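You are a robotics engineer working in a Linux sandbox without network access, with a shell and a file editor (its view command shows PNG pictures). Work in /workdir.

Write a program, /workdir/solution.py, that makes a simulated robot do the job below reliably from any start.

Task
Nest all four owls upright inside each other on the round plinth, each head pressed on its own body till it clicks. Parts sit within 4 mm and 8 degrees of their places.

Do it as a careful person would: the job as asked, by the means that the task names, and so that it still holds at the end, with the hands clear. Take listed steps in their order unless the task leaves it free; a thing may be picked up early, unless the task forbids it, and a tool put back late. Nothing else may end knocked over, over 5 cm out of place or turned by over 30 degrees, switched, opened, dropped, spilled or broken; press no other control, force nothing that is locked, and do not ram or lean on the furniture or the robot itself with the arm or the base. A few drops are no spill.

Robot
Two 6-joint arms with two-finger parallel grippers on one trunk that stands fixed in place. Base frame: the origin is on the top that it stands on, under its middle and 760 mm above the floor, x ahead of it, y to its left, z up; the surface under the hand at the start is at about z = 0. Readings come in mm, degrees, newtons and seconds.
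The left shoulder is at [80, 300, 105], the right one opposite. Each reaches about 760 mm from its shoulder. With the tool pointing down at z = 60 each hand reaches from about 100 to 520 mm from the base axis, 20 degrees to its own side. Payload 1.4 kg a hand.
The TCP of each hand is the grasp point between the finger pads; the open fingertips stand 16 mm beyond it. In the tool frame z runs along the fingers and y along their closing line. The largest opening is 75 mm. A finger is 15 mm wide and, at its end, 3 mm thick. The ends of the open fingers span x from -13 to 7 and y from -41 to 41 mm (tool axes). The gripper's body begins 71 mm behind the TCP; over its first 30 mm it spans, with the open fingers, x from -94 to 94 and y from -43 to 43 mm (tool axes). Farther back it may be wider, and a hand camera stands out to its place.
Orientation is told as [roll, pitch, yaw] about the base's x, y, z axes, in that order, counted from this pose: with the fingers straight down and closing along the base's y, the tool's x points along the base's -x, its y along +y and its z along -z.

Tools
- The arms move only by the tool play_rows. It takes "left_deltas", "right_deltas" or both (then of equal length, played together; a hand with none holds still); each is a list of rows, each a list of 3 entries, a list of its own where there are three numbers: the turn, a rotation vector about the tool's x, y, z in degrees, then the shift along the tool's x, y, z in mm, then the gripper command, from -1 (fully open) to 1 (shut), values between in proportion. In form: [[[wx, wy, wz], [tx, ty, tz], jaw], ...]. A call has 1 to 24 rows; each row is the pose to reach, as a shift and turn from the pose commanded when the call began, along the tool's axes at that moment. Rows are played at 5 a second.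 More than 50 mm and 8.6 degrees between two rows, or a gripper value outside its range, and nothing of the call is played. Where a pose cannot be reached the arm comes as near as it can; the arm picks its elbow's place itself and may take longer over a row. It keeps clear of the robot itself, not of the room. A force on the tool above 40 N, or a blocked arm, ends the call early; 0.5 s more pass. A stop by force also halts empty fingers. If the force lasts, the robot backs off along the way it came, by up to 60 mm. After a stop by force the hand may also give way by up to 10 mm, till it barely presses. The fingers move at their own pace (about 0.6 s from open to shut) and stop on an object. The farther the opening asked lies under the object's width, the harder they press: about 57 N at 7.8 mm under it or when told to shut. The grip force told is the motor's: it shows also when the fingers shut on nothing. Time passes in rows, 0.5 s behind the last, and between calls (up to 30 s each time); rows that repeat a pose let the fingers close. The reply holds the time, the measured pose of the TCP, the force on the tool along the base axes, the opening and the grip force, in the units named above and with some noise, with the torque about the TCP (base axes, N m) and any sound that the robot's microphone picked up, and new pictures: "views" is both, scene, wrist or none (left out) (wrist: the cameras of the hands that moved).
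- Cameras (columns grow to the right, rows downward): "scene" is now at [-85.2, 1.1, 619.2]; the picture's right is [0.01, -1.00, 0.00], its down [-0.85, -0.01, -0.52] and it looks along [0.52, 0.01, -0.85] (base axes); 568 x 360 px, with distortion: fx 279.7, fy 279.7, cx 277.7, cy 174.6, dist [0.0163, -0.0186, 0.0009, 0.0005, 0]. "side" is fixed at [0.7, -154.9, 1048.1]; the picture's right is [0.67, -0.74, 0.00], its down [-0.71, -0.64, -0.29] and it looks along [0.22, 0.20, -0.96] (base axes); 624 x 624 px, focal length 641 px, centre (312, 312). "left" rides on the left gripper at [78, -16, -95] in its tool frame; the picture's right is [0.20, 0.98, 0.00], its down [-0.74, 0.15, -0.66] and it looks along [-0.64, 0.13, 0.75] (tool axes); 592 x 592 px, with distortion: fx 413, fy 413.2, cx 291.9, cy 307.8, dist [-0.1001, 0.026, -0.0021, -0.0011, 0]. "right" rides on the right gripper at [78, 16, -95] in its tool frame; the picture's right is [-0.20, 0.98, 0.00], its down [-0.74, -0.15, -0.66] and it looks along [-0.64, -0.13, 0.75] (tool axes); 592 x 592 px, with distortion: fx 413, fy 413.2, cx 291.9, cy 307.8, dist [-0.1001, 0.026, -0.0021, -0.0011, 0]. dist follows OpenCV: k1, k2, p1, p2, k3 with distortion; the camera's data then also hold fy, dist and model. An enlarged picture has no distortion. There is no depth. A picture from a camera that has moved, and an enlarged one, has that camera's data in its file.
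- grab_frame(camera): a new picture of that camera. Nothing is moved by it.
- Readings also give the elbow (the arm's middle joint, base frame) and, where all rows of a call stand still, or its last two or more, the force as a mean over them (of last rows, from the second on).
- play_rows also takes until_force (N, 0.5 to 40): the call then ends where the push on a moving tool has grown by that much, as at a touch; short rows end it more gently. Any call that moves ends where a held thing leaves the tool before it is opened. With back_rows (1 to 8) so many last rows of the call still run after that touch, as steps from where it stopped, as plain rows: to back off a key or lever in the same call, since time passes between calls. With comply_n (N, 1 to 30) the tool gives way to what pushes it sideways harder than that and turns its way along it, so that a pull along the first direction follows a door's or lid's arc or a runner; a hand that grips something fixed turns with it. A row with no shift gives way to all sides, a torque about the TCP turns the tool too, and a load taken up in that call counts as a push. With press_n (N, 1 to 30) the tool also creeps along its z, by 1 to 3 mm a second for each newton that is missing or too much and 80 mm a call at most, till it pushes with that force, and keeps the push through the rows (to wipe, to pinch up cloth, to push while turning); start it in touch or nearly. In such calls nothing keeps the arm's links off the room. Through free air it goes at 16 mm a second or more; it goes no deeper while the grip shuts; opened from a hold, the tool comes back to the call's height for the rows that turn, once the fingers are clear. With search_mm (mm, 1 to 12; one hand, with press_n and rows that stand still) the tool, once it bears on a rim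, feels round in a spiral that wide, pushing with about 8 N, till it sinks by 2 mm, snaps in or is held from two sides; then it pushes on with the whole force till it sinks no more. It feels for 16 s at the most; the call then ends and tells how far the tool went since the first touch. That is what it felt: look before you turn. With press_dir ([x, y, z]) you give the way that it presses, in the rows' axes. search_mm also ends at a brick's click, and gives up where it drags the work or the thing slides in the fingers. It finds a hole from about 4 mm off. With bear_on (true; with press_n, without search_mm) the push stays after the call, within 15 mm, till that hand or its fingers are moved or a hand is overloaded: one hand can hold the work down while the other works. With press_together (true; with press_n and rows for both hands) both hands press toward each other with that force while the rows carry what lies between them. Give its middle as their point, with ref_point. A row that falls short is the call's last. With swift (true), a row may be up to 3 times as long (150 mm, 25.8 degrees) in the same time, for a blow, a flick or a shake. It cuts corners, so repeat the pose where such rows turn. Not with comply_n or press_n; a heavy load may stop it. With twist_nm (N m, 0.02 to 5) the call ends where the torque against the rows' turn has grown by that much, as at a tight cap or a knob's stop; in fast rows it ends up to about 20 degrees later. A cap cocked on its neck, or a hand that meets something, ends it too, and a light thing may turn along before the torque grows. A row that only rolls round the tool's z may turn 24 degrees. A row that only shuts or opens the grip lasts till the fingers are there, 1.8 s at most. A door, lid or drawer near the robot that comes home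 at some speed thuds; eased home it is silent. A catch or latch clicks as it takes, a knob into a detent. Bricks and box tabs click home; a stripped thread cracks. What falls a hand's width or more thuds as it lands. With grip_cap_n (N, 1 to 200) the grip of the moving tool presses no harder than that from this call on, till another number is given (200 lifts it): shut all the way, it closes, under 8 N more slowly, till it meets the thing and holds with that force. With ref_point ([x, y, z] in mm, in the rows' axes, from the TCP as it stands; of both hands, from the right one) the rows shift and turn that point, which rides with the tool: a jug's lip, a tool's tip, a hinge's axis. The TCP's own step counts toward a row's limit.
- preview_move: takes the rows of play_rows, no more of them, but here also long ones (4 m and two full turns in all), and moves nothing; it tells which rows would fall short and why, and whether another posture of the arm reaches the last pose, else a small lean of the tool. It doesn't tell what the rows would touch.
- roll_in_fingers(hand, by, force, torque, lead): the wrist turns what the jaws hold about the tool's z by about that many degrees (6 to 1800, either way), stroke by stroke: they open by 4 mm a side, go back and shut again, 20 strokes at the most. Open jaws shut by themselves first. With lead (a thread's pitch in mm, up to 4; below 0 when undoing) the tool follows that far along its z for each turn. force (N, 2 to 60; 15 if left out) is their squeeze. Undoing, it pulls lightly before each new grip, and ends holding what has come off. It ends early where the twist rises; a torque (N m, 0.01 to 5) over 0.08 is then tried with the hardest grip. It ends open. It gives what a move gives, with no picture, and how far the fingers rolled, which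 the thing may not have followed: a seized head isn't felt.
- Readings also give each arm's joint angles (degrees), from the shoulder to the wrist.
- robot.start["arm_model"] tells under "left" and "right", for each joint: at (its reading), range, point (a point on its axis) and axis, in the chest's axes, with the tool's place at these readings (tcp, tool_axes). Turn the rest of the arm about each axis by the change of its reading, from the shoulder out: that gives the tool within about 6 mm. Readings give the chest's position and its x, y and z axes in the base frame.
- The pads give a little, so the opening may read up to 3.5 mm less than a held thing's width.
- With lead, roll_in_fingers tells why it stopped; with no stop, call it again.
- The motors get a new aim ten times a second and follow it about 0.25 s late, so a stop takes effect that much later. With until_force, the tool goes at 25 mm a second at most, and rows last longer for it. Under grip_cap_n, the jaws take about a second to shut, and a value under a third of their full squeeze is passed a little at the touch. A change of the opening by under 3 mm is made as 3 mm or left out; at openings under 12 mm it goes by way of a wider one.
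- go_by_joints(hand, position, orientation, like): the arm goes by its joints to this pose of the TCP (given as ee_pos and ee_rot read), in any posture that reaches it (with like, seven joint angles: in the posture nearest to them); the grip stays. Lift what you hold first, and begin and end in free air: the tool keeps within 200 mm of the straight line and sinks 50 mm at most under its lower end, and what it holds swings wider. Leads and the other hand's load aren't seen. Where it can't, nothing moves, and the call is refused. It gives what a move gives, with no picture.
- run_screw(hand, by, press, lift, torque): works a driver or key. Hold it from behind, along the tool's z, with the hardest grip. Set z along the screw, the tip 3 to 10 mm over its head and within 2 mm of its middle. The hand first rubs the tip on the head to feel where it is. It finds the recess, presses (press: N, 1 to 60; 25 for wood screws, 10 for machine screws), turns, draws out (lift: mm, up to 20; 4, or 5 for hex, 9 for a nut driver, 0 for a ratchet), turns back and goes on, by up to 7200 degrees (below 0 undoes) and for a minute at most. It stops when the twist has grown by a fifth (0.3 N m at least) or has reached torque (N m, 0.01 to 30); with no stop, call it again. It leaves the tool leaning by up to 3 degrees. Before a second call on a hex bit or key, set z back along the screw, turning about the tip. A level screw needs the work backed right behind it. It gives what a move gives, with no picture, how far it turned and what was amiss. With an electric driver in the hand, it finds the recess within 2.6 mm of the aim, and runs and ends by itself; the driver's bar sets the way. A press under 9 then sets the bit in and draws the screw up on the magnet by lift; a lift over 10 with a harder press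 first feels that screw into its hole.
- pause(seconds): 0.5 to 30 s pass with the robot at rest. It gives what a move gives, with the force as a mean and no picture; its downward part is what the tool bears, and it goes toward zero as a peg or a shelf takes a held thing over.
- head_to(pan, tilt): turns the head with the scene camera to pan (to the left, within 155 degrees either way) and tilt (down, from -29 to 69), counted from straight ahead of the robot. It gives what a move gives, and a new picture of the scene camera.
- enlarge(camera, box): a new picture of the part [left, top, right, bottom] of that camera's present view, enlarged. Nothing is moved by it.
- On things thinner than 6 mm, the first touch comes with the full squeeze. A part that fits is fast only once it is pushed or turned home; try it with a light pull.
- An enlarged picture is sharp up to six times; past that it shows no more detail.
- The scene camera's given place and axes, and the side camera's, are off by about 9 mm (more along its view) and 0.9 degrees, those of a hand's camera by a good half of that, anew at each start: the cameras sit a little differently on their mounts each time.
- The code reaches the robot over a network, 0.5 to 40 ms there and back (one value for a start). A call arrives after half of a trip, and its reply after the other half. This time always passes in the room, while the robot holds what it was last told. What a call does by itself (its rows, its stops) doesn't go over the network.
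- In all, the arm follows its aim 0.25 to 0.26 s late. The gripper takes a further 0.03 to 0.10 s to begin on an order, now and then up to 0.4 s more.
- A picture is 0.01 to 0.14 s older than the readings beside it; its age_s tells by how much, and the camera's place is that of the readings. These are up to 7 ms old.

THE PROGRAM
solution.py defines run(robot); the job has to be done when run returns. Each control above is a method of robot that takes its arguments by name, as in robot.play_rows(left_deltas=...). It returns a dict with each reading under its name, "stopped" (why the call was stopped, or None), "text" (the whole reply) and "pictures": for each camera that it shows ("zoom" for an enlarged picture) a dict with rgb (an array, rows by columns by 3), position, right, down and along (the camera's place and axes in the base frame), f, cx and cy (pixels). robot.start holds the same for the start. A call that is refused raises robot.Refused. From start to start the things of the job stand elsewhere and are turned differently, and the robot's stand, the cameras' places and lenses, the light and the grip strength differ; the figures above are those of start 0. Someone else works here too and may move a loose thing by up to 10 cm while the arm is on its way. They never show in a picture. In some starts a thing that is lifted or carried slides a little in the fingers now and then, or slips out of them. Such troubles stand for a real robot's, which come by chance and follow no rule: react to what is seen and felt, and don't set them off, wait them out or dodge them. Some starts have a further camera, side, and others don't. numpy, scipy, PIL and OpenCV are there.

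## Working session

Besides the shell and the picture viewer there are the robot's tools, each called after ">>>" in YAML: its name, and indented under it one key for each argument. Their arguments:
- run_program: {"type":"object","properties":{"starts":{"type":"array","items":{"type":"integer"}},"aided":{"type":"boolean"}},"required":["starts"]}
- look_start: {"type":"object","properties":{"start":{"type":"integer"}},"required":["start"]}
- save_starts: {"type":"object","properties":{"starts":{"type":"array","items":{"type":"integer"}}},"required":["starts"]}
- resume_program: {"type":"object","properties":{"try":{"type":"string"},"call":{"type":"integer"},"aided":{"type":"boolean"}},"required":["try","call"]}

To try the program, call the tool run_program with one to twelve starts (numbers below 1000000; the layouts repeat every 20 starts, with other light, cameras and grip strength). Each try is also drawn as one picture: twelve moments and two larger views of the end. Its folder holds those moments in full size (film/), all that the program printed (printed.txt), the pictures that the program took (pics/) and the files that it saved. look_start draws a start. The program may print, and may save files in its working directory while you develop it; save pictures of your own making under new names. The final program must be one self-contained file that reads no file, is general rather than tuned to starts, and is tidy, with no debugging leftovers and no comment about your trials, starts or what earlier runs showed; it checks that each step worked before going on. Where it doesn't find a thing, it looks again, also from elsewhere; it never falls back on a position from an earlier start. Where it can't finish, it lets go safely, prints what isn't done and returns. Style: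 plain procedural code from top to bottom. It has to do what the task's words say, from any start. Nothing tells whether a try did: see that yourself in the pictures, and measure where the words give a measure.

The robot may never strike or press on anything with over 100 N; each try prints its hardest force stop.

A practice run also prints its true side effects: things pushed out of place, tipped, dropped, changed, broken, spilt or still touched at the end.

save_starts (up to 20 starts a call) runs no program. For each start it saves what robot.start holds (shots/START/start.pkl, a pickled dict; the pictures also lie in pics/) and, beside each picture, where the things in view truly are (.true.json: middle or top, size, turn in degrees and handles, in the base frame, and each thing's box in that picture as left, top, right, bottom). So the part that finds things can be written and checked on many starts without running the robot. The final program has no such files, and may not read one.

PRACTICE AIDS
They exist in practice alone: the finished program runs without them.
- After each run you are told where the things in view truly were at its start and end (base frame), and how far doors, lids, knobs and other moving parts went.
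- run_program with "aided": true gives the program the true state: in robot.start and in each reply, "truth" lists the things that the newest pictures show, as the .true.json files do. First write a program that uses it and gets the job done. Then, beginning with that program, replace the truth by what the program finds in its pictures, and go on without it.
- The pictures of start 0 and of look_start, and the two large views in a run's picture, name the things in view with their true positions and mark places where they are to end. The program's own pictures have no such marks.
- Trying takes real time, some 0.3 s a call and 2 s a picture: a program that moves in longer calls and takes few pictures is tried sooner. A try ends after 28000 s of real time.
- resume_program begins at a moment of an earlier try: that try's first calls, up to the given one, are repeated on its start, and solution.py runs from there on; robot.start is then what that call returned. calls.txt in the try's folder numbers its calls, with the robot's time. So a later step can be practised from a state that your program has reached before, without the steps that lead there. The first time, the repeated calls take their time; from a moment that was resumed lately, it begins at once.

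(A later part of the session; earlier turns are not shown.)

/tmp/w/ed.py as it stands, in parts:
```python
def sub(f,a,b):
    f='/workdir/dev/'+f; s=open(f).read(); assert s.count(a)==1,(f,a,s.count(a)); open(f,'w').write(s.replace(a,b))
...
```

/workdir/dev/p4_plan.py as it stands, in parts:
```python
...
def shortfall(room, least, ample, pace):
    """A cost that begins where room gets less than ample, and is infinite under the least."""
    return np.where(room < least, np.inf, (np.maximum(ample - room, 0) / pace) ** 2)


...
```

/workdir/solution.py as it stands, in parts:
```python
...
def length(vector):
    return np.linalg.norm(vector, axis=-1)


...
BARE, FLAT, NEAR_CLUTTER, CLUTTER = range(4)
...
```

```bash
cd /workdir/dev; ls -la; awk 'length>120 {print FILENAME": "FNR": "length}' p1_see.py p2_arm.py p3_look.py p4_plan.py p5_job.py; sed -n 190,215p p4_plan.py; cat build.sh
```

```text
total 316
drwxr-xr-x 2 agent agent  4096 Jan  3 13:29 .
drwxr-xr-x 7 agent agent  4096 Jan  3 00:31 ..
-rw-r--r-- 1 agent agent  5289 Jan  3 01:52 a1.py
-rw-r--r-- 1 agent agent   965 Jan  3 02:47 b1.py
-rw-r--r-- 1 agent agent  2513 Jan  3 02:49 b2.py
-rw-r--r-- 1 agent agent  1359 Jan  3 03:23 b3.py
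-rw-r--r-- 1 agent agent  2484 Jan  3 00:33 base0.py
-rwxr-xr-x 1 agent agent   310 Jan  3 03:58 build.sh
-rw-r--r-- 1 agent agent  1740 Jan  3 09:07 chaos.py
-rw-r--r-- 1 agent agent  1006 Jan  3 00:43 colstat.py
-rw-r--r-- 1 agent agent   531 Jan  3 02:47 data.py
-rw-r--r-- 1 agent agent   940 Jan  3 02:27 dry.py
-rw-r--r-- 1 agent agent  1306 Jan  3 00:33 e1.py
-rw-r--r-- 1 agent agent  1356 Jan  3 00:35 e2.py
-rw-r--r-- 1 agent agent  1956 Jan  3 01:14 e3.py
-rw-r--r-- 1 agent agent  2254 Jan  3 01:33 e4.py
-rw-r--r-- 1 agent agent  6287 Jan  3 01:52 e5.py
-rw-r--r-- 1 agent agent  4187 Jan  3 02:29 e6.py
-rw-r--r-- 1 agent agent  1588 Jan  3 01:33 ik0.py
-rw-r--r-- 1 agent agent  1265 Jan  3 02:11 j1.py
-rw-r--r-- 1 agent agent   911 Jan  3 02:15 j2.py
-rw-r--r-- 1 agent agent   939 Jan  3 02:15 j3.py
-rw-r--r-- 1 agent agent   963 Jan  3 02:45 j4.py
-rw-r--r-- 1 agent agent   966 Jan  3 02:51 j5.py
-rw-r--r-- 1 agent agent  1109 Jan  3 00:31 kin.py
-rw-r--r-- 1 agent agent   248 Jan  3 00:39 ld.py
-rw-r--r-- 1 agent agent  2501 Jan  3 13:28 lib.py
-rw-r--r-- 1 agent agent   228 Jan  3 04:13 mo.py
-rw-r--r-- 1 agent agent   663 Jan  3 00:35 mont.py
-rw-r--r-- 1 agent agent 24330 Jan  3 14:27 p1_see.py
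-rw-r--r-- 1 agent agent  8951 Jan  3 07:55 p2_arm.py
-rw-r--r-- 1 agent agent 12099 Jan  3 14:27 p3_look.py
-rw-r--r-- 1 agent agent 16483 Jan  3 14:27 p4_plan.py
-rw-r--r-- 1 agent agent 30448 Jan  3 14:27 p5_job.py
-rw-r--r-- 1 agent agent  3536 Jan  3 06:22 p9_debug.py
-rw-r--r-- 1 agent agent   962 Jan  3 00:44 scat.py
-rw-r--r-- 1 agent agent   946 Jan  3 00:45 t1.py
-rw-r--r-- 1 agent agent   753 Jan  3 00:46 t2.py
-rw-r--r-- 1 agent agent   321 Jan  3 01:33 t3.py
-rw-r--r-- 1 agent agent   464 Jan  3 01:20 t4.py
-rw-r--r-- 1 agent agent   737 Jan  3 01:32 t5.py
-rw-r--r-- 1 agent agent  3906 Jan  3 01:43 t6.py
-rw-r--r-- 1 agent agent  1082 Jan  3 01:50 t7.py
-rw-r--r-- 1 agent agent 10134 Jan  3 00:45 v0.py
-rw-r--r-- 1 agent agent 14740 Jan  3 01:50 v1.py
-rw-r--r-- 1 agent agent 15396 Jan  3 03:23 v2.py
-rw-r--r-- 1 agent agent  1096 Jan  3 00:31 ws.py
-rw-r--r-- 1 agent agent  1290 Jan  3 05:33 x_body.py
p4_plan.py: 204: 123
p4_plan.py: 292: 345
p5_job.py: 598: 143
    backed = position + 25 * unit(square_to(axes[..., 0], UP)), axes
    return (effort(cell, hand, (position, axes), 2 * held.part.radius + 8, cell.obstacles, 1)
            + np.minimum(strain(hand, backed), 20) / 2)


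def free_places(cell, thing):
    """A few bare spots of the table between the thing and the plinth, with the drawback of each."""
    spots = np.array([[x, y, 0.0] for x in range(140, 421, 20) for y in range(-400, 401, 20)])
    spots = spots[np.all([length((spots - ARM_BASE * mirror_of(hand))[:, :2]) > 180 for hand in SIDE], axis=0)]
    around = ground_behind(cell, spots[:, None, None] + np.array([8, 25, 45, 90, 140])[:, None, None] * HEADINGS)
    others = cell.obstacles + [cell.plinth]
    room = np.min([length((spots - other.centre)[:, :2]) - other.part.radius for other in others], axis=0)
    dark = np.mean(around[:, :3] != BARE, (1, 2))
    drawbacks = (4 * dark + 40 * dark * (1 - dark) + 20 * np.mean(around == CLUTTER, (1, 2))
                 + shortfall(room, 45, 85, 14) + (length(spots - thing.centre) + length(spots - cell.plinth.centre)) / 120)
    chosen = []
    for k in np.argsort(drawbacks):
        if len(chosen) < 8 and all(length(spots[k] - spots[other]) > 55 for other in chosen):
            chosen.append(k)
    return spots[chosen], drawbacks[chosen] - drawbacks.min()


def stopovers(cell, hand, part, lean, places):
    """A hold at each place, with the part upright (0), upside down (1) or lying (2), at each heading.

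    Returns the efforts to take it up so and to put it down so, and the tool's poses for the latter.
#!/bin/bash
cd /workdir/dev
if [ "$1" = final ]; then cat p1_see.py p2_arm.py p3_look.py p4_plan.py p5_job.py | grep -v '#D$' > ../solution.py
else cat p1_see.py p2_arm.py p3_look.py p4_plan.py p5_job.py p9_debug.py $1 > ../solution.py; fi
python -c "import ast;ast.parse(open('/workdir/solution.py').read())"
```

```bash
cd /workdir; ls runs | tail -15; cat runs/034_start52/printed.txt | head -50; echo ------; cat runs/034_start56/printed.txt | head -50
```

```text
029_start39
033_start23
033_start37
033_start40
033_start46
034_start47
034_start49
034_start51
034_start52
034_start53
034_start54
034_start55
034_start56
034_start60
034_start66
medium head: it is not in its place
All four owls are nested, and each head has clicked.
------
large body: the large body sits badly in the fingers
small body: the small body is not where it was
All four owls are nested, and each head has clicked.
```

```bash
cd /workdir/dev; python - <<'E'
exec(open('/tmp/w/ed.py').read())
sub('p4_plan.py','''    drawbacks = (4 * dark + 40 * dark * (1 - dark) + 20 * np.mean(around == CLUTTER, (1, 2))
                 + shortfall(room, 45, 85, 14) + (length(spots - thing.centre) + length(spots - cell.plinth.centre)) / 120)
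''','''    way = length(spots - thing.centre) + length(spots - cell.plinth.centre)
    drawbacks = (4 * dark + 40 * dark * (1 - dark) + 20 * np.mean(around == CLUTTER, (1, 2))
                 + shortfall(room, 45, 85, 14) + way / 120)
''')
E
./build.sh final; wc /workdir/solution.py; sed -n 1,520p /workdir/solution.py
```

```text
 1856 11633 90274 /workdir/solution.py
"""Nest the four owls on the plinth: bodies from the outside in, the baby, then heads from the inside out.

Lengths are in mm and angles in degrees. A part is a solid of revolution; where it lies is
told by its centre and its axis, which points from its foot to its top.
"""
from types import SimpleNamespace

import cv2
import numpy as np
from scipy.ndimage import maximum_filter1d, uniform_filter1d
from scipy.spatial.transform import Rotation

UP = np.array([0.0, 0.0, 1.0])
ROUND = np.linspace(0, 2 * np.pi, 96, endpoint=False)


class Trouble(Exception):
    """A step did not work out."""


class NestLost(Trouble):
    """The plinth and what stands on it don't show where they were."""


# ---------------------------------------------------------------- geometry

def dot(a, b):
    return np.sum(a * b, -1)


def length(vector):
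    return np.linalg.norm(vector, axis=-1)


def unit(vector):
    return np.asarray(vector, float) / np.maximum(length(vector), 1e-12)[..., None]


def turn(vector):
    """Rotation matrix of a rotation vector in radians."""
    return Rotation.from_rotvec(vector).as_matrix()


def turn_of(matrix):
    return Rotation.from_matrix(matrix).as_rotvec()


def angle(a, b):
    return np.degrees(np.arctan2(np.linalg.norm(np.cross(a, b)), np.dot(a, b)))


def swing(a, b):
    """The shortest rotation from direction a to direction b."""
    return turn(unit(np.cross(a, b)) * np.radians(angle(a, b)))


def square_to(vector, axis):
    return vector - dot(vector, axis)[..., None] * axis


def across(axis):
    first = unit(np.cross(axis, [1.0, 0, 0] if abs(axis[0]) < 0.8 else [0, 1.0, 0]))
    return first, np.cross(axis, first)


def spokes_of(axis):
    first, second = across(axis)
    return np.outer(np.cos(ROUND), first) + np.outer(np.sin(ROUND), second)


def axes_near(axis, spread):
    """Directions about 15 degrees apart, up to spread degrees from axis."""
    first, second = across(axis)
    found = [axis]
    for tilt in np.radians(np.arange(15, spread + 1, 15)):
        for way in np.linspace(0, 2 * np.pi, max(1, round(24 * np.sin(tilt))), endpoint=False):
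            found.append(axis * np.cos(tilt) + (first * np.cos(way) + second * np.sin(way)) * np.sin(tilt))
    return found


# ---------------------------------------------------------------- the parts

HIDDEN, PAINTED, MOUTH, CREASE = range(4)

# Weights of the two colour ratios, and the range over which a pixel comes to count as that paint.
PAINT = {'red': (1.0, -0.3, 0.17, 0.36), 'blue': (-0.6, -0.8, 0.28, 0.45), 'green': (-1.0, 0.55, 0.1, 0.28),
         'yellow': (-0.5, 1.0, 0.13, 0.33), 'brown': (1.0, -0.62, 0.04, 0.1)}


def make_part(name, colour, radius, height, seat, grip=None, steepest=None):
    """seat: height of its foot over the table once nested. grip: where it is pinched, from its foot.
    steepest: how far the tool may lean when it nests the part, for the hand's camera still to see the nest.

    The profile lists (radius, height) of the painted outside. A ring is a further edge: its kind,
    radius and height, and how its outside and its top must face a camera for it to show.
    """
    foot = [(0.73 * radius, 0), (0.92 * radius, 6), (radius, 14)]
    dome = [(radius * np.cos(a), height - 0.9 * radius * (1 - np.sin(a)))
            for a in np.radians([0, 12, 24, 36, 48, 60, 72, 82, 89])]
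    kind, rim, rings = name.split()[-1], None, [(CREASE, 0.73 * radius, 0, (0.1, 1), -0.2)]
    if kind == 'body':
        profile, rim = foot + [(radius, height - 4)], 3
        rings += [(PAINTED, radius, height - 4, (0.08, 1), 0.02), (MOUTH, radius - 4.15, height, (0.1, 1), 0.15),
                  (CREASE, radius - 4.1, height, (-1, -0.3), 0.15), (MOUTH, radius - 4.15, height, (-0.3, 0.1), 0.8),
                  (CREASE, radius, height - 4, (-0.2, 0.08), 0.8)]
    elif kind == 'head':
        profile, rim = [(radius, 0)] + dome, 0
        rings = [(PAINTED, radius, 0, (0.08, 1), -0.02), (MOUTH, radius - 2, 0, (-1, 1), -0.15),
                 (CREASE, radius, 0, (-1, 0.08), -0.8)]
    elif kind == 'plinth':
        profile = [(radius, 0), (radius, 6.3), (radius - 0.6, 8), (33, height)]
        rings = [(CREASE, 33, height, (-1, 1), 0.1), (CREASE, 27.1, height, (-1, 1), 0.1),
                 (CREASE, 22.8, 13, (-1, -0.2), 0.1), (CREASE, 35, 13, (0, 1), 0.1)]
    else:
        profile = foot + dome
    return SimpleNamespace(name=name, kind=kind, colour=colour, radius=radius, height=height, seat=seat,
                           grip=grip, steepest=steepest, profile=np.array(profile, float), rim=rim, rings=rings)


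PLINTH = make_part('plinth', 'brown', 48, 18, 0)
ORDER = [make_part('large body', 'red', 29, 48, 13, 34, 44),
         make_part('medium body', 'blue', 23.5, 40, 17, 29, 44),
         make_part('small body', 'green', 18, 32, 21, 22, 52),
         make_part('baby', 'yellow', 12.5, 44, 25, 27, 57),
         make_part('small head', 'green', 18, 34, 49, 15, 34),
         make_part('medium head', 'blue', 23.5, 44, 53, 18, 34),
         make_part('large head', 'red', 29, 54, 57, 21, 26)]
LARGE_BODY, LARGE_HEAD = ORDER[0], ORDER[-1]
LARGE_OWL = make_part('large owl', 'red', 29, 98, 13, 34, 26)
OUTERMOST = (LARGE_BODY, LARGE_OWL)


def posed(part, centre, axis, match=0.0):
    return SimpleNamespace(part=part, centre=np.array(centre, float), axis=unit(axis), match=match)


def best_of(things):
    return max(things, key=lambda thing: thing.match)


def point_of(thing, level):
    """The point on the thing's axis that lies level mm over its foot."""
    return thing.centre + thing.axis * (level - thing.part.height / 2)


def moved(thing, position, axes):
    """A thing given in the tool's axes, in the base frame."""
    return posed(thing.part, position + axes @ thing.centre, axes @ thing.axis, thing.match)


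def relative(thing, position, axes):
    return posed(thing.part, axes.T @ (thing.centre - position), axes.T @ thing.axis, thing.match)


def nested(part, base):
    """Where a part belongs, given where the plinth or a nested part is."""
    return posed(part, point_of(base, part.seat + part.height / 2 - base.part.seat), base.axis, base.match)


def surface_of(thing):
    profile = thing.part.profile
    rings = profile[:, 0, None, None] * spokes_of(thing.axis) + profile[:, 1, None, None] * thing.axis
    return point_of(thing, 0) + rings.reshape(-1, 3)


# ---------------------------------------------------------------- pictures

def chroma(rgb, table):
    """Log brightness and two log colour ratios, counted from those of the table."""
    red, green, blue = np.moveaxis(np.log(rgb + 6), -1, 0)
    return (np.stack([green, red - green, green - blue], -1) - table).astype(np.float32)


def table_colour(picture):
    """The commonest colour, but for the grey of wall and robot, which lies a known step from that of wood."""
    pixels = chroma(cv2.blur(picture['rgb'].astype(np.float32), (5, 5)), 0).reshape(-1, 3)
    steps, grey = np.arange(-0.8, 1.3, 0.01), np.array([14, 18])
    counts = cv2.GaussianBlur(np.histogram2d(pixels[:, 1], pixels[:, 2], [steps, steps])[0], (0, 0), 2)
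    scores = counts + 0.5 * np.roll(counts, grey, (0, 1)) - 2 * np.roll(counts, -grey, (0, 1))
    ratios = steps[np.array(np.unravel_index(np.argmax(scores), scores.shape))]
    return np.median(pixels[length(pixels[:, 1:] - ratios) < 0.08], axis=0)


def make_view(picture, table):
    """A picture without distortion, with its camera.

    'free' marks the pixels that nothing is known to hide; what lies in 'bodies' shows through their mouths only.
    """
    rgb = np.ascontiguousarray(picture['rgb'])
    focal = np.array([picture['f'], picture.get('fy', picture['f'])], float)
    middle = np.array([picture['cx'], picture['cy']], float) - 0.5
    if picture.get('dist') is not None:
        matrix = np.array([[focal[0], 0, middle[0]], [0, focal[1], middle[1]], [0, 0, 1]])
        rgb = cv2.undistort(rgb, matrix, np.array(picture['dist'], float))
    rgb = cv2.GaussianBlur(rgb.astype(np.float32), (0, 0), 0.8)
    left, _, right = np.linalg.svd(np.array([picture['right'], picture['down'], picture['along']], float))
    return SimpleNamespace(rgb=rgb, image=chroma(rgb, table), table=table, focal=focal, middle=middle,
                           position=np.array(picture['position'], float), axes=left @ right,
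                           free=np.ones(rgb.shape[:2], np.uint8), bodies=[])


def paint_share(image, colour):
    first, second, low, high = PAINT[colour]
    share = np.clip((first * image[..., 1] + second * image[..., 2] - low) / (high - low), 0, 1)
    if colour == 'yellow':
        share *= np.clip((image[..., 1] + 0.2) / 0.1, 0, 1)
    if colour == 'brown':
        share *= np.clip((0.36 - image[..., 1] + 0.3 * image[..., 2]) / 0.1, 0, 1)
    return share


def project(view, points):
    local = (points - view.position) @ view.axes.T
    return local[..., :2] / np.maximum(local[..., 2:], 1.0) * view.focal + view.middle


def ray(view, pixel):
    return unit(np.append((pixel - view.middle) / view.focal, 1.0) @ view.axes)


def scale_at(view, point):
    """Pixels per mm."""
    return view.focal[0] / max((point - view.position) @ view.axes[2], 30)


def sample(image, pixels):
    pixels = pixels.astype(np.float32)
    return cv2.remap(image, pixels[..., 0], pixels[..., 1], cv2.INTER_LINEAR, borderMode=cv2.BORDER_REPLICATE)


def in_sight(view, pixels):
    height, width = view.free.shape
    inside = (pixels > 4).all(-1) & (pixels < [width - 5, height - 5]).all(-1)
    index = np.where(inside[..., None], pixels, 0).astype(int)
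    return inside & (view.free[index[..., 1], index[..., 0]] > 0)


def unhidden(view, points):
    shows = in_sight(view, project(view, points))
    for body in view.bodies:
        rim, sight = point_of(body, body.part.height), view.position - points
        depth = (rim - points) @ body.axis
        crossing = points + sight * (depth / np.maximum(sight @ body.axis, 1e-6))[:, None]
        shows &= (depth < 0) | (np.linalg.norm(crossing - rim, axis=1) < body.part.radius - 5.3)
    return shows


def polygon(view, points):
    return cv2.convexHull(project(view, points).astype(np.float32))[:, 0]


def behind(view, *solids):
    """The view with what these convex solids hide taken out."""
    free = view.free.copy()
    for points in solids:
        corners = np.round(polygon(view, points)).astype(np.int32)
        cv2.fillConvexPoly(free, corners, 0)
        cv2.polylines(free, [corners], True, 0, 5)
    return SimpleNamespace(**{**vars(view), 'free': free})


# ---------------------------------------------------------------- fitting a shape to a picture

def outline(view, solid, count):
    """Evenly spaced points on a solid's outline, their outward normals, and the corners they lie between."""
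    flat = project(view, solid)
    order = cv2.convexHull(flat.astype(np.float32), returnPoints=False)[:, 0]
    order = np.append(order, order[0])
    steps = np.diff(flat[order], axis=0)
    lengths = np.linalg.norm(steps, axis=1) + 1e-9
    run = np.append(0, np.cumsum(lengths))
    at = (np.arange(count) + 0.5) / count * run[-1]
    k = np.searchsorted(run, at) - 1
    share = ((at - run[k]) / lengths[k])[:, None]
    normals = np.stack([steps[k, 1], -steps[k, 0]], 1) / lengths[k, None]
    normals *= np.sign(np.sum(normals * (flat[order[k]] - flat[order].mean(0)), 1))[:, None]
    points = solid[order[k]] * (1 - share) + solid[order[k + 1]] * share
    return points, normals, np.stack([order[k], order[k + 1]], 1)


def ring_normals(view, ring):
    flat = project(view, ring)
    along = np.roll(flat, -1, 0) - np.roll(flat, 1, 0)
    normals = np.stack([along[:, 1], -along[:, 0]], 1) / (np.linalg.norm(along, axis=1)[:, None] + 1e-9)
    return normals * np.sign(np.sum(normals * (flat - flat.mean(0)), 1))[:, None]


def mouth_shows(view, thing):
    if thing.part.rim is None:
        return False
    rim = point_of(thing, thing.part.profile[thing.part.rim, 1])
    return (view.position - rim) @ (rim - thing.centre) > 0


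def edges_of(view, thing):
    """Points on the edges that should show, their normals in the picture, and their kinds."""
    points, normals, corners = outline(view, surface_of(thing), 120)
    kinds = np.full(len(points), PAINTED)
    if mouth_shows(view, thing):
        kinds[(corners // len(ROUND) == thing.part.rim).all(1)] = HIDDEN
    found = [(points, normals, kinds)]
    spokes = spokes_of(thing.axis)
    for kind, radius, level, (least, most), upward in thing.part.rings:
        ring = point_of(thing, level) + radius * spokes
        sight = view.position - ring
        sight /= np.linalg.norm(sight, axis=1)[:, None]
        facing = np.sum(sight * spokes, 1)
        shows = (facing > least) & (facing < most) & (sight @ thing.axis * np.sign(upward) > abs(upward))
        found.append((ring, ring_normals(view, ring) * (-1 if kind == PAINTED else 1), np.where(shows, kind, HIDDEN)))
    points, normals, kinds = (np.concatenate(column) for column in zip(*found))
    return points[kinds != HIDDEN], normals[kinds != HIDDEN], kinds[kinds != HIDDEN]


def seek_edges(view, colour, points, normals, kinds, reach, scale):
    """How many mm along each normal the picture's edge lies, within reach, and how clear it is."""
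    pixels = project(view, points)
    pace = max(1.0, reach * scale / 16)
    narrow, deep = int(np.clip(round(scale / pace), 2, 8)), max(round(4 * scale / pace), 4)
    half = int(np.ceil(reach * scale / pace)) + 1
    steps = np.arange(-half - deep, half + narrow + 6) * pace
    grid = pixels[:, None] + steps[None, :, None] * normals[:, None]
    sideways = np.stack([-normals[:, 1], normals[:, 0]], 1)[:, None]
    colours = sum(sample(view.rgb, grid + shift * sideways) for shift in (-3, -1.5, 0, 1.5, 3)) / 5
    lines = chroma(colours, view.table)
    slope = np.gradient(lines, axis=1)
    slope -= uniform_filter1d(slope, 11, axis=1)
    sharp = np.sqrt(slope ** 2 @ [1, 3, 3])
    paint = paint_share(lines, colour)
    inside = np.roll(maximum_filter1d(paint, deep, axis=1), deep // 2 + 1, 1)
    shade = np.clip(-0.6 - 1.25 * lines[..., 0], 0, 0.5)      # paint in deep shade shows no colour
    inside = np.maximum(inside, np.roll(shade, narrow, 1))
    outside = np.roll(uniform_filter1d(paint, narrow, axis=1), -narrow // 2 - 2, 1)
    score = np.select([kinds[:, None] == PAINTED, kinds[:, None] == MOUTH],
                      [np.sqrt(sharp) * (0.25 + 0.75 * inside) * (1 - 0.9 * outside),
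                       np.sqrt(np.maximum(slope[..., 0] * (1 - outside), 0))], np.sqrt(sharp))
    steep = np.linalg.norm(np.gradient(colours, axis=1), axis=2)
    score *= (steep >= np.roll(steep, 1, 1)) & (steep >= np.roll(steep, -1, 1)) & (np.abs(steps) <= half * pace)
    best = np.maximum(np.argmax(score / (1 + 0.5 * (steps / (reach * scale)) ** 2), 1), 1)
    rows = np.arange(len(best))
    before, peak, after = (steep[rows, best + k] for k in (-1, 0, 1))
    between = np.clip(0.5 * (before - after) / np.minimum(before - 2 * peak + after, -1e-9), -0.5, 0.5)
    clear = np.clip((score[rows, best] - 0.06) / 0.08, 0, 1) * unhidden(view, points)
    return (steps[best] + pace * between) / scale, clear


def edge_gradient(view, points, normals, scale):
    """How far each edge moves along its normal when its point moves in space."""
    local = (points - view.position) @ view.axes.T
    flat = normals * view.focal
    gradient = np.column_stack([flat, -np.sum(flat * local[:, :2], 1) / local[:, 2]])
    return gradient / local[:, 2:] @ view.axes / scale


def robust_step(gradients, misses, weights, widths, damping):
    step = np.zeros(gradients.shape[1])
    for width in widths:
        weighted = gradients.T * (weights / (1 + ((misses - gradients @ step) / width) ** 2) ** 2)
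        step = np.linalg.solve(weighted @ gradients + damping * np.eye(len(step)), weighted @ misses)
    return step


def fit(view, thing, reaches=(5, 5, 3, 3, 2, 2, 1.2, 1.2, 1, 1), freedom=5):
    """Move the thing till its edges lie on the picture's. 'match' is the share of them that do.

    With a freedom of 2 it only slides sideways, with 3 also along its axis, with 5 it tilts too.
    """
    for reach in reaches:
        scale = scale_at(view, thing.centre)
        if not 40 < (thing.centre - view.position) @ view.axes[2] < 2000:
            return posed(thing.part, thing.centre, thing.axis)
        points, normals, kinds = edges_of(view, thing)
        if len(points) < 20:
            return posed(thing.part, thing.centre, thing.axis)
        misses, clear = seek_edges(view, thing.part.colour, points, normals, kinds, reach, scale)
        shifts = edge_gradient(view, points, normals, scale)
        slides = np.array([*across(thing.axis), thing.axis])
        tilts = slides[:2] / 25
        gradients = np.column_stack([shifts @ slides.T, np.cross(points - thing.centre, shifts) @ tilts.T])
        gradients[:, freedom:] = 0
        widths = np.maximum(reach / np.array([2, 4, 8, 8]), 0.4 / scale)
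        step = robust_step(gradients, misses, clear, widths, 0.003 * reach ** 2)
        agree = clear * (np.abs(misses - gradients @ step) < max(0.3, 0.9 / scale))
        match = agree.sum() / max(unhidden(view, points).sum(), (0.4 if freedom == 5 else 0.2) * len(points))
        thing = posed(thing.part, thing.centre + step[:3] @ slides, turn(step[3:] @ tilts) @ thing.axis, match)
    return thing


def guesses(view, thing, slack, spread):
    """Rough poses near the thing's, by how well its painted area covers the picture's paint; best first."""
    part, scale, pixel = thing.part, scale_at(view, thing.centre), project(view, thing.centre)
    size = int(part.height / 2 + 0.75 * part.radius + 12)
    steps = np.arange(-size - slack, size + slack + 1)
    grid = pixel + np.stack(np.meshgrid(steps, steps), -1) * scale
    free = in_sight(view, grid).astype(np.float32)
    paint = sample(cv2.GaussianBlur(paint_share(view.image, part.colour), (0, 0), 0.4 * scale), grid)
    if part.kind != 'body':
        faces = np.zeros_like(paint)
        for contour in cv2.findContours(np.uint8(paint > 0.5), cv2.RETR_EXTERNAL, cv2.CHAIN_APPROX_SIMPLE)[0]:
            cv2.fillConvexPoly(faces, cv2.convexHull(contour), 0.7)
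        paint = np.maximum(paint, faces)
    paint *= free
    found = []
    for axis in axes_near(thing.axis, spread):
        trial = posed(part, thing.centre, axis)
        surface, area = surface_of(trial), np.zeros((2 * size + 1, 2 * size + 1), np.float32)
        cv2.fillConvexPoly(area, np.int32((polygon(view, surface) - pixel) / scale + size + 0.5), 1)
        around = cv2.dilate(area, np.ones((11, 11)))
        if mouth_shows(view, trial):
            rim = surface.reshape(-1, len(ROUND), 3)[part.rim]
            cv2.fillConvexPoly(area, np.int32((polygon(view, rim) - pixel) / scale + size + 0.5), 0)
        expected = np.maximum(cv2.matchTemplate(free, area, cv2.TM_CCORR), 0.6 * area.sum())
        stray = cv2.matchTemplate(paint, around - area, cv2.TM_CCORR)
        _, cover, _, at = cv2.minMaxLoc(cv2.matchTemplate(paint, area, cv2.TM_CCORR) / (expected + stray + 100))
        sight = ray(view, pixel + (np.array(at) - slack) * scale)
        centre = view.position + sight * view.focal[0] / scale / (sight @ view.axes[2])
        found.append(posed(part, centre, swing(thing.centre - view.position, sight) @ axis, cover))
    return sorted(found, key=lambda guess: -guess.match)


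def mouth_scores(view, points, radius):
    """How much each point looks like the middle of a mouth that faces the camera: a light lip round a dark inside."""
    sight, light = unit(points - view.position), np.ascontiguousarray(view.image[..., 0])
    first = unit(np.cross(sight, view.axes[1]))
    rises = []
    for way in ROUND[::8]:
        spoke = first * np.cos(way) + np.cross(sight, first) * np.sin(way)
        inside, *lip = (sample(light, project(view, points + (radius - inward) * spoke)) for inward in (8, 4, 2, 0))
        rises.append(np.max(lip, 0) - inside)
    return np.sort(rises, 0)[:4].mean(0) * in_sight(view, project(view, points))


def mouth_way(thing):
    return thing.axis if thing.part.kind == 'body' else -thing.axis


def facing(view, part, rim):
    """The part with the middle of its mouth at rim, turned to the camera."""
    way = unit(view.position - rim)
    return posed(part, rim - way * part.height / 2, way if part.kind == 'body' else -way)


def facing_guesses(view, thing, slack):
    """The likeliest poses, at a few distances, of a part that shows the camera its mouth and so none of its paint."""
    sight, steps = thing.centre - view.position, np.arange(-slack, slack + 1, 1.5)
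    grid = np.stack(np.meshgrid(steps, steps), -1) @ across(unit(sight)) - unit(sight) * thing.part.height / 2
    layers = [thing.centre + share * sight + grid for share in (-0.06, -0.03, 0, 0.03)]
    return [facing(view, thing.part, rims.reshape(-1, 3)[np.argmax(mouth_scores(view, rims, thing.part.radius))])
            for rims in layers]


def locate(view, thing, slack, spread=0):
    """The best fit within slack mm and spread degrees of where the thing is thought to be."""
    starts = []
    for guess in guesses(view, thing, slack, spread):
        if len(starts) < (3 if spread < 60 else 8) and all(angle(guess.axis, other.axis) > 20 for other in starts):
            starts.append(guess)
            if guess.match < 0.25:
                break
    if thing.part.rim is not None and angle(mouth_way(thing), view.position - thing.centre) < spread + 15:
        starts += facing_guesses(view, thing, slack)
    rough = sorted((fit(view, guess, (8, 5, 5, 3, 2)) for guess in starts), key=lambda seen: -seen.match)
    return best_of(fit(view, seen) for seen in rough[:3])


def search(view, thing, slack, spread=0):
    """Like locate, but also nearer to the camera and farther off, till the fit is good."""
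    best = posed(thing.part, thing.centre, thing.axis)
    for depth in (0, -12, 12, -24, 24, -36, 36):
        if abs(depth) <= slack and best.match < 0.7:
            guess = posed(thing.part, thing.centre + depth * unit(thing.centre - view.position), thing.axis)
            best = best_of([best, locate(view, guess, slack, spread)])
    return best


def finger_corners(opening, side):
    """The last 28 mm of a finger in the tool's axes; the first four corners are its tip."""
    corners = []
    for z, back, gap, thick_front, thick_back in ((16, -4.95, -0.09, 2.66, 2.66), (-12, -29.3, 0.62, 6.96, 6.0)):
        for x, thick in ((7, thick_front), (back, thick_back)):
            corners += [[x, side * (opening / 2 + gap), z], [x, side * (opening / 2 + gap + thick), z]]
    return np.array(corners, float)


def camera_shift(view, position, axes, opening):
    """How far a hand's camera truly sits from its given place, in the tool's axes, by where the fingers show."""
    contrast = view.image[..., 0] + 2 * view.image[..., 2]
    scale = scale_at(view, position)
    shift = None
    for _ in range(5):
        fingers = [position + finger_corners(opening, side) @ axes.T - (0 if shift is None else shift)
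                   for side in (-1, 1)]
        points, normals, corners = (np.concatenate(column) for column in zip(*(outline(view, f, 70) for f in fingers)))
        points, normals = points[(corners < 4).any(1)], normals[(corners < 4).any(1)]
        if shift is None:
            steps = np.arange(-22.5, 23, 1.5)
            shifts = np.stack(np.meshgrid(steps, steps, steps), -1).reshape(-1, 3)
            pixels = project(view, points[None] - shifts[:, None])
            rise = sample(contrast, pixels + normals * scale) - sample(contrast, pixels - normals * scale)
            shift = shifts[np.argmax(np.clip(rise, -0.5, 0.5).mean(1))]
            continue
        steps = np.arange(-1.5 * scale, 1.5 * scale, 0.5)
        lines = sample(contrast, project(view, points)[:, None] + steps[None, :, None] * normals[:, None])
        rise = np.maximum(np.gradient(lines, axis=1), 0) ** 4 + 1e-12
        misses = (rise * steps).sum(1) / rise.sum(1) / scale
        gradients = edge_gradient(view, points, normals, scale)
        step = robust_step(gradients, misses, 1.0, (1, 0.5, 0.3, 0.3), 1e-3)
        shift = shift - step
    return axes.T @ shift, np.mean(np.abs(misses - gradients @ step) < 0.3)


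# ---------------------------------------------------------------- the arms

SIDE = {'left': 1.0, 'right': -1.0}
POINTING_DOWN = np.diag([-1.0, 1.0, -1.0])
ARM_BASE = np.array([60.0, -300.0, 105.0])
UPPER_ARM, FOREARM, FOREARM_BEND = 264.0, 252.2, np.radians(13.76)
LOWEST = np.array([-120, -88, 2, -88, 2, -118])
HIGHEST = np.array([150, 118, 175, 88, 178, 118])
STICKS = np.array([0.2, 0.55, 0.45, 0.28, 0.22, 0.28])      # degrees of lead at which a joint begins to move
STIFFNESS = np.array([80, 80, 80, 10, 10, 10]) * 1000.0     # N mm per radian
```

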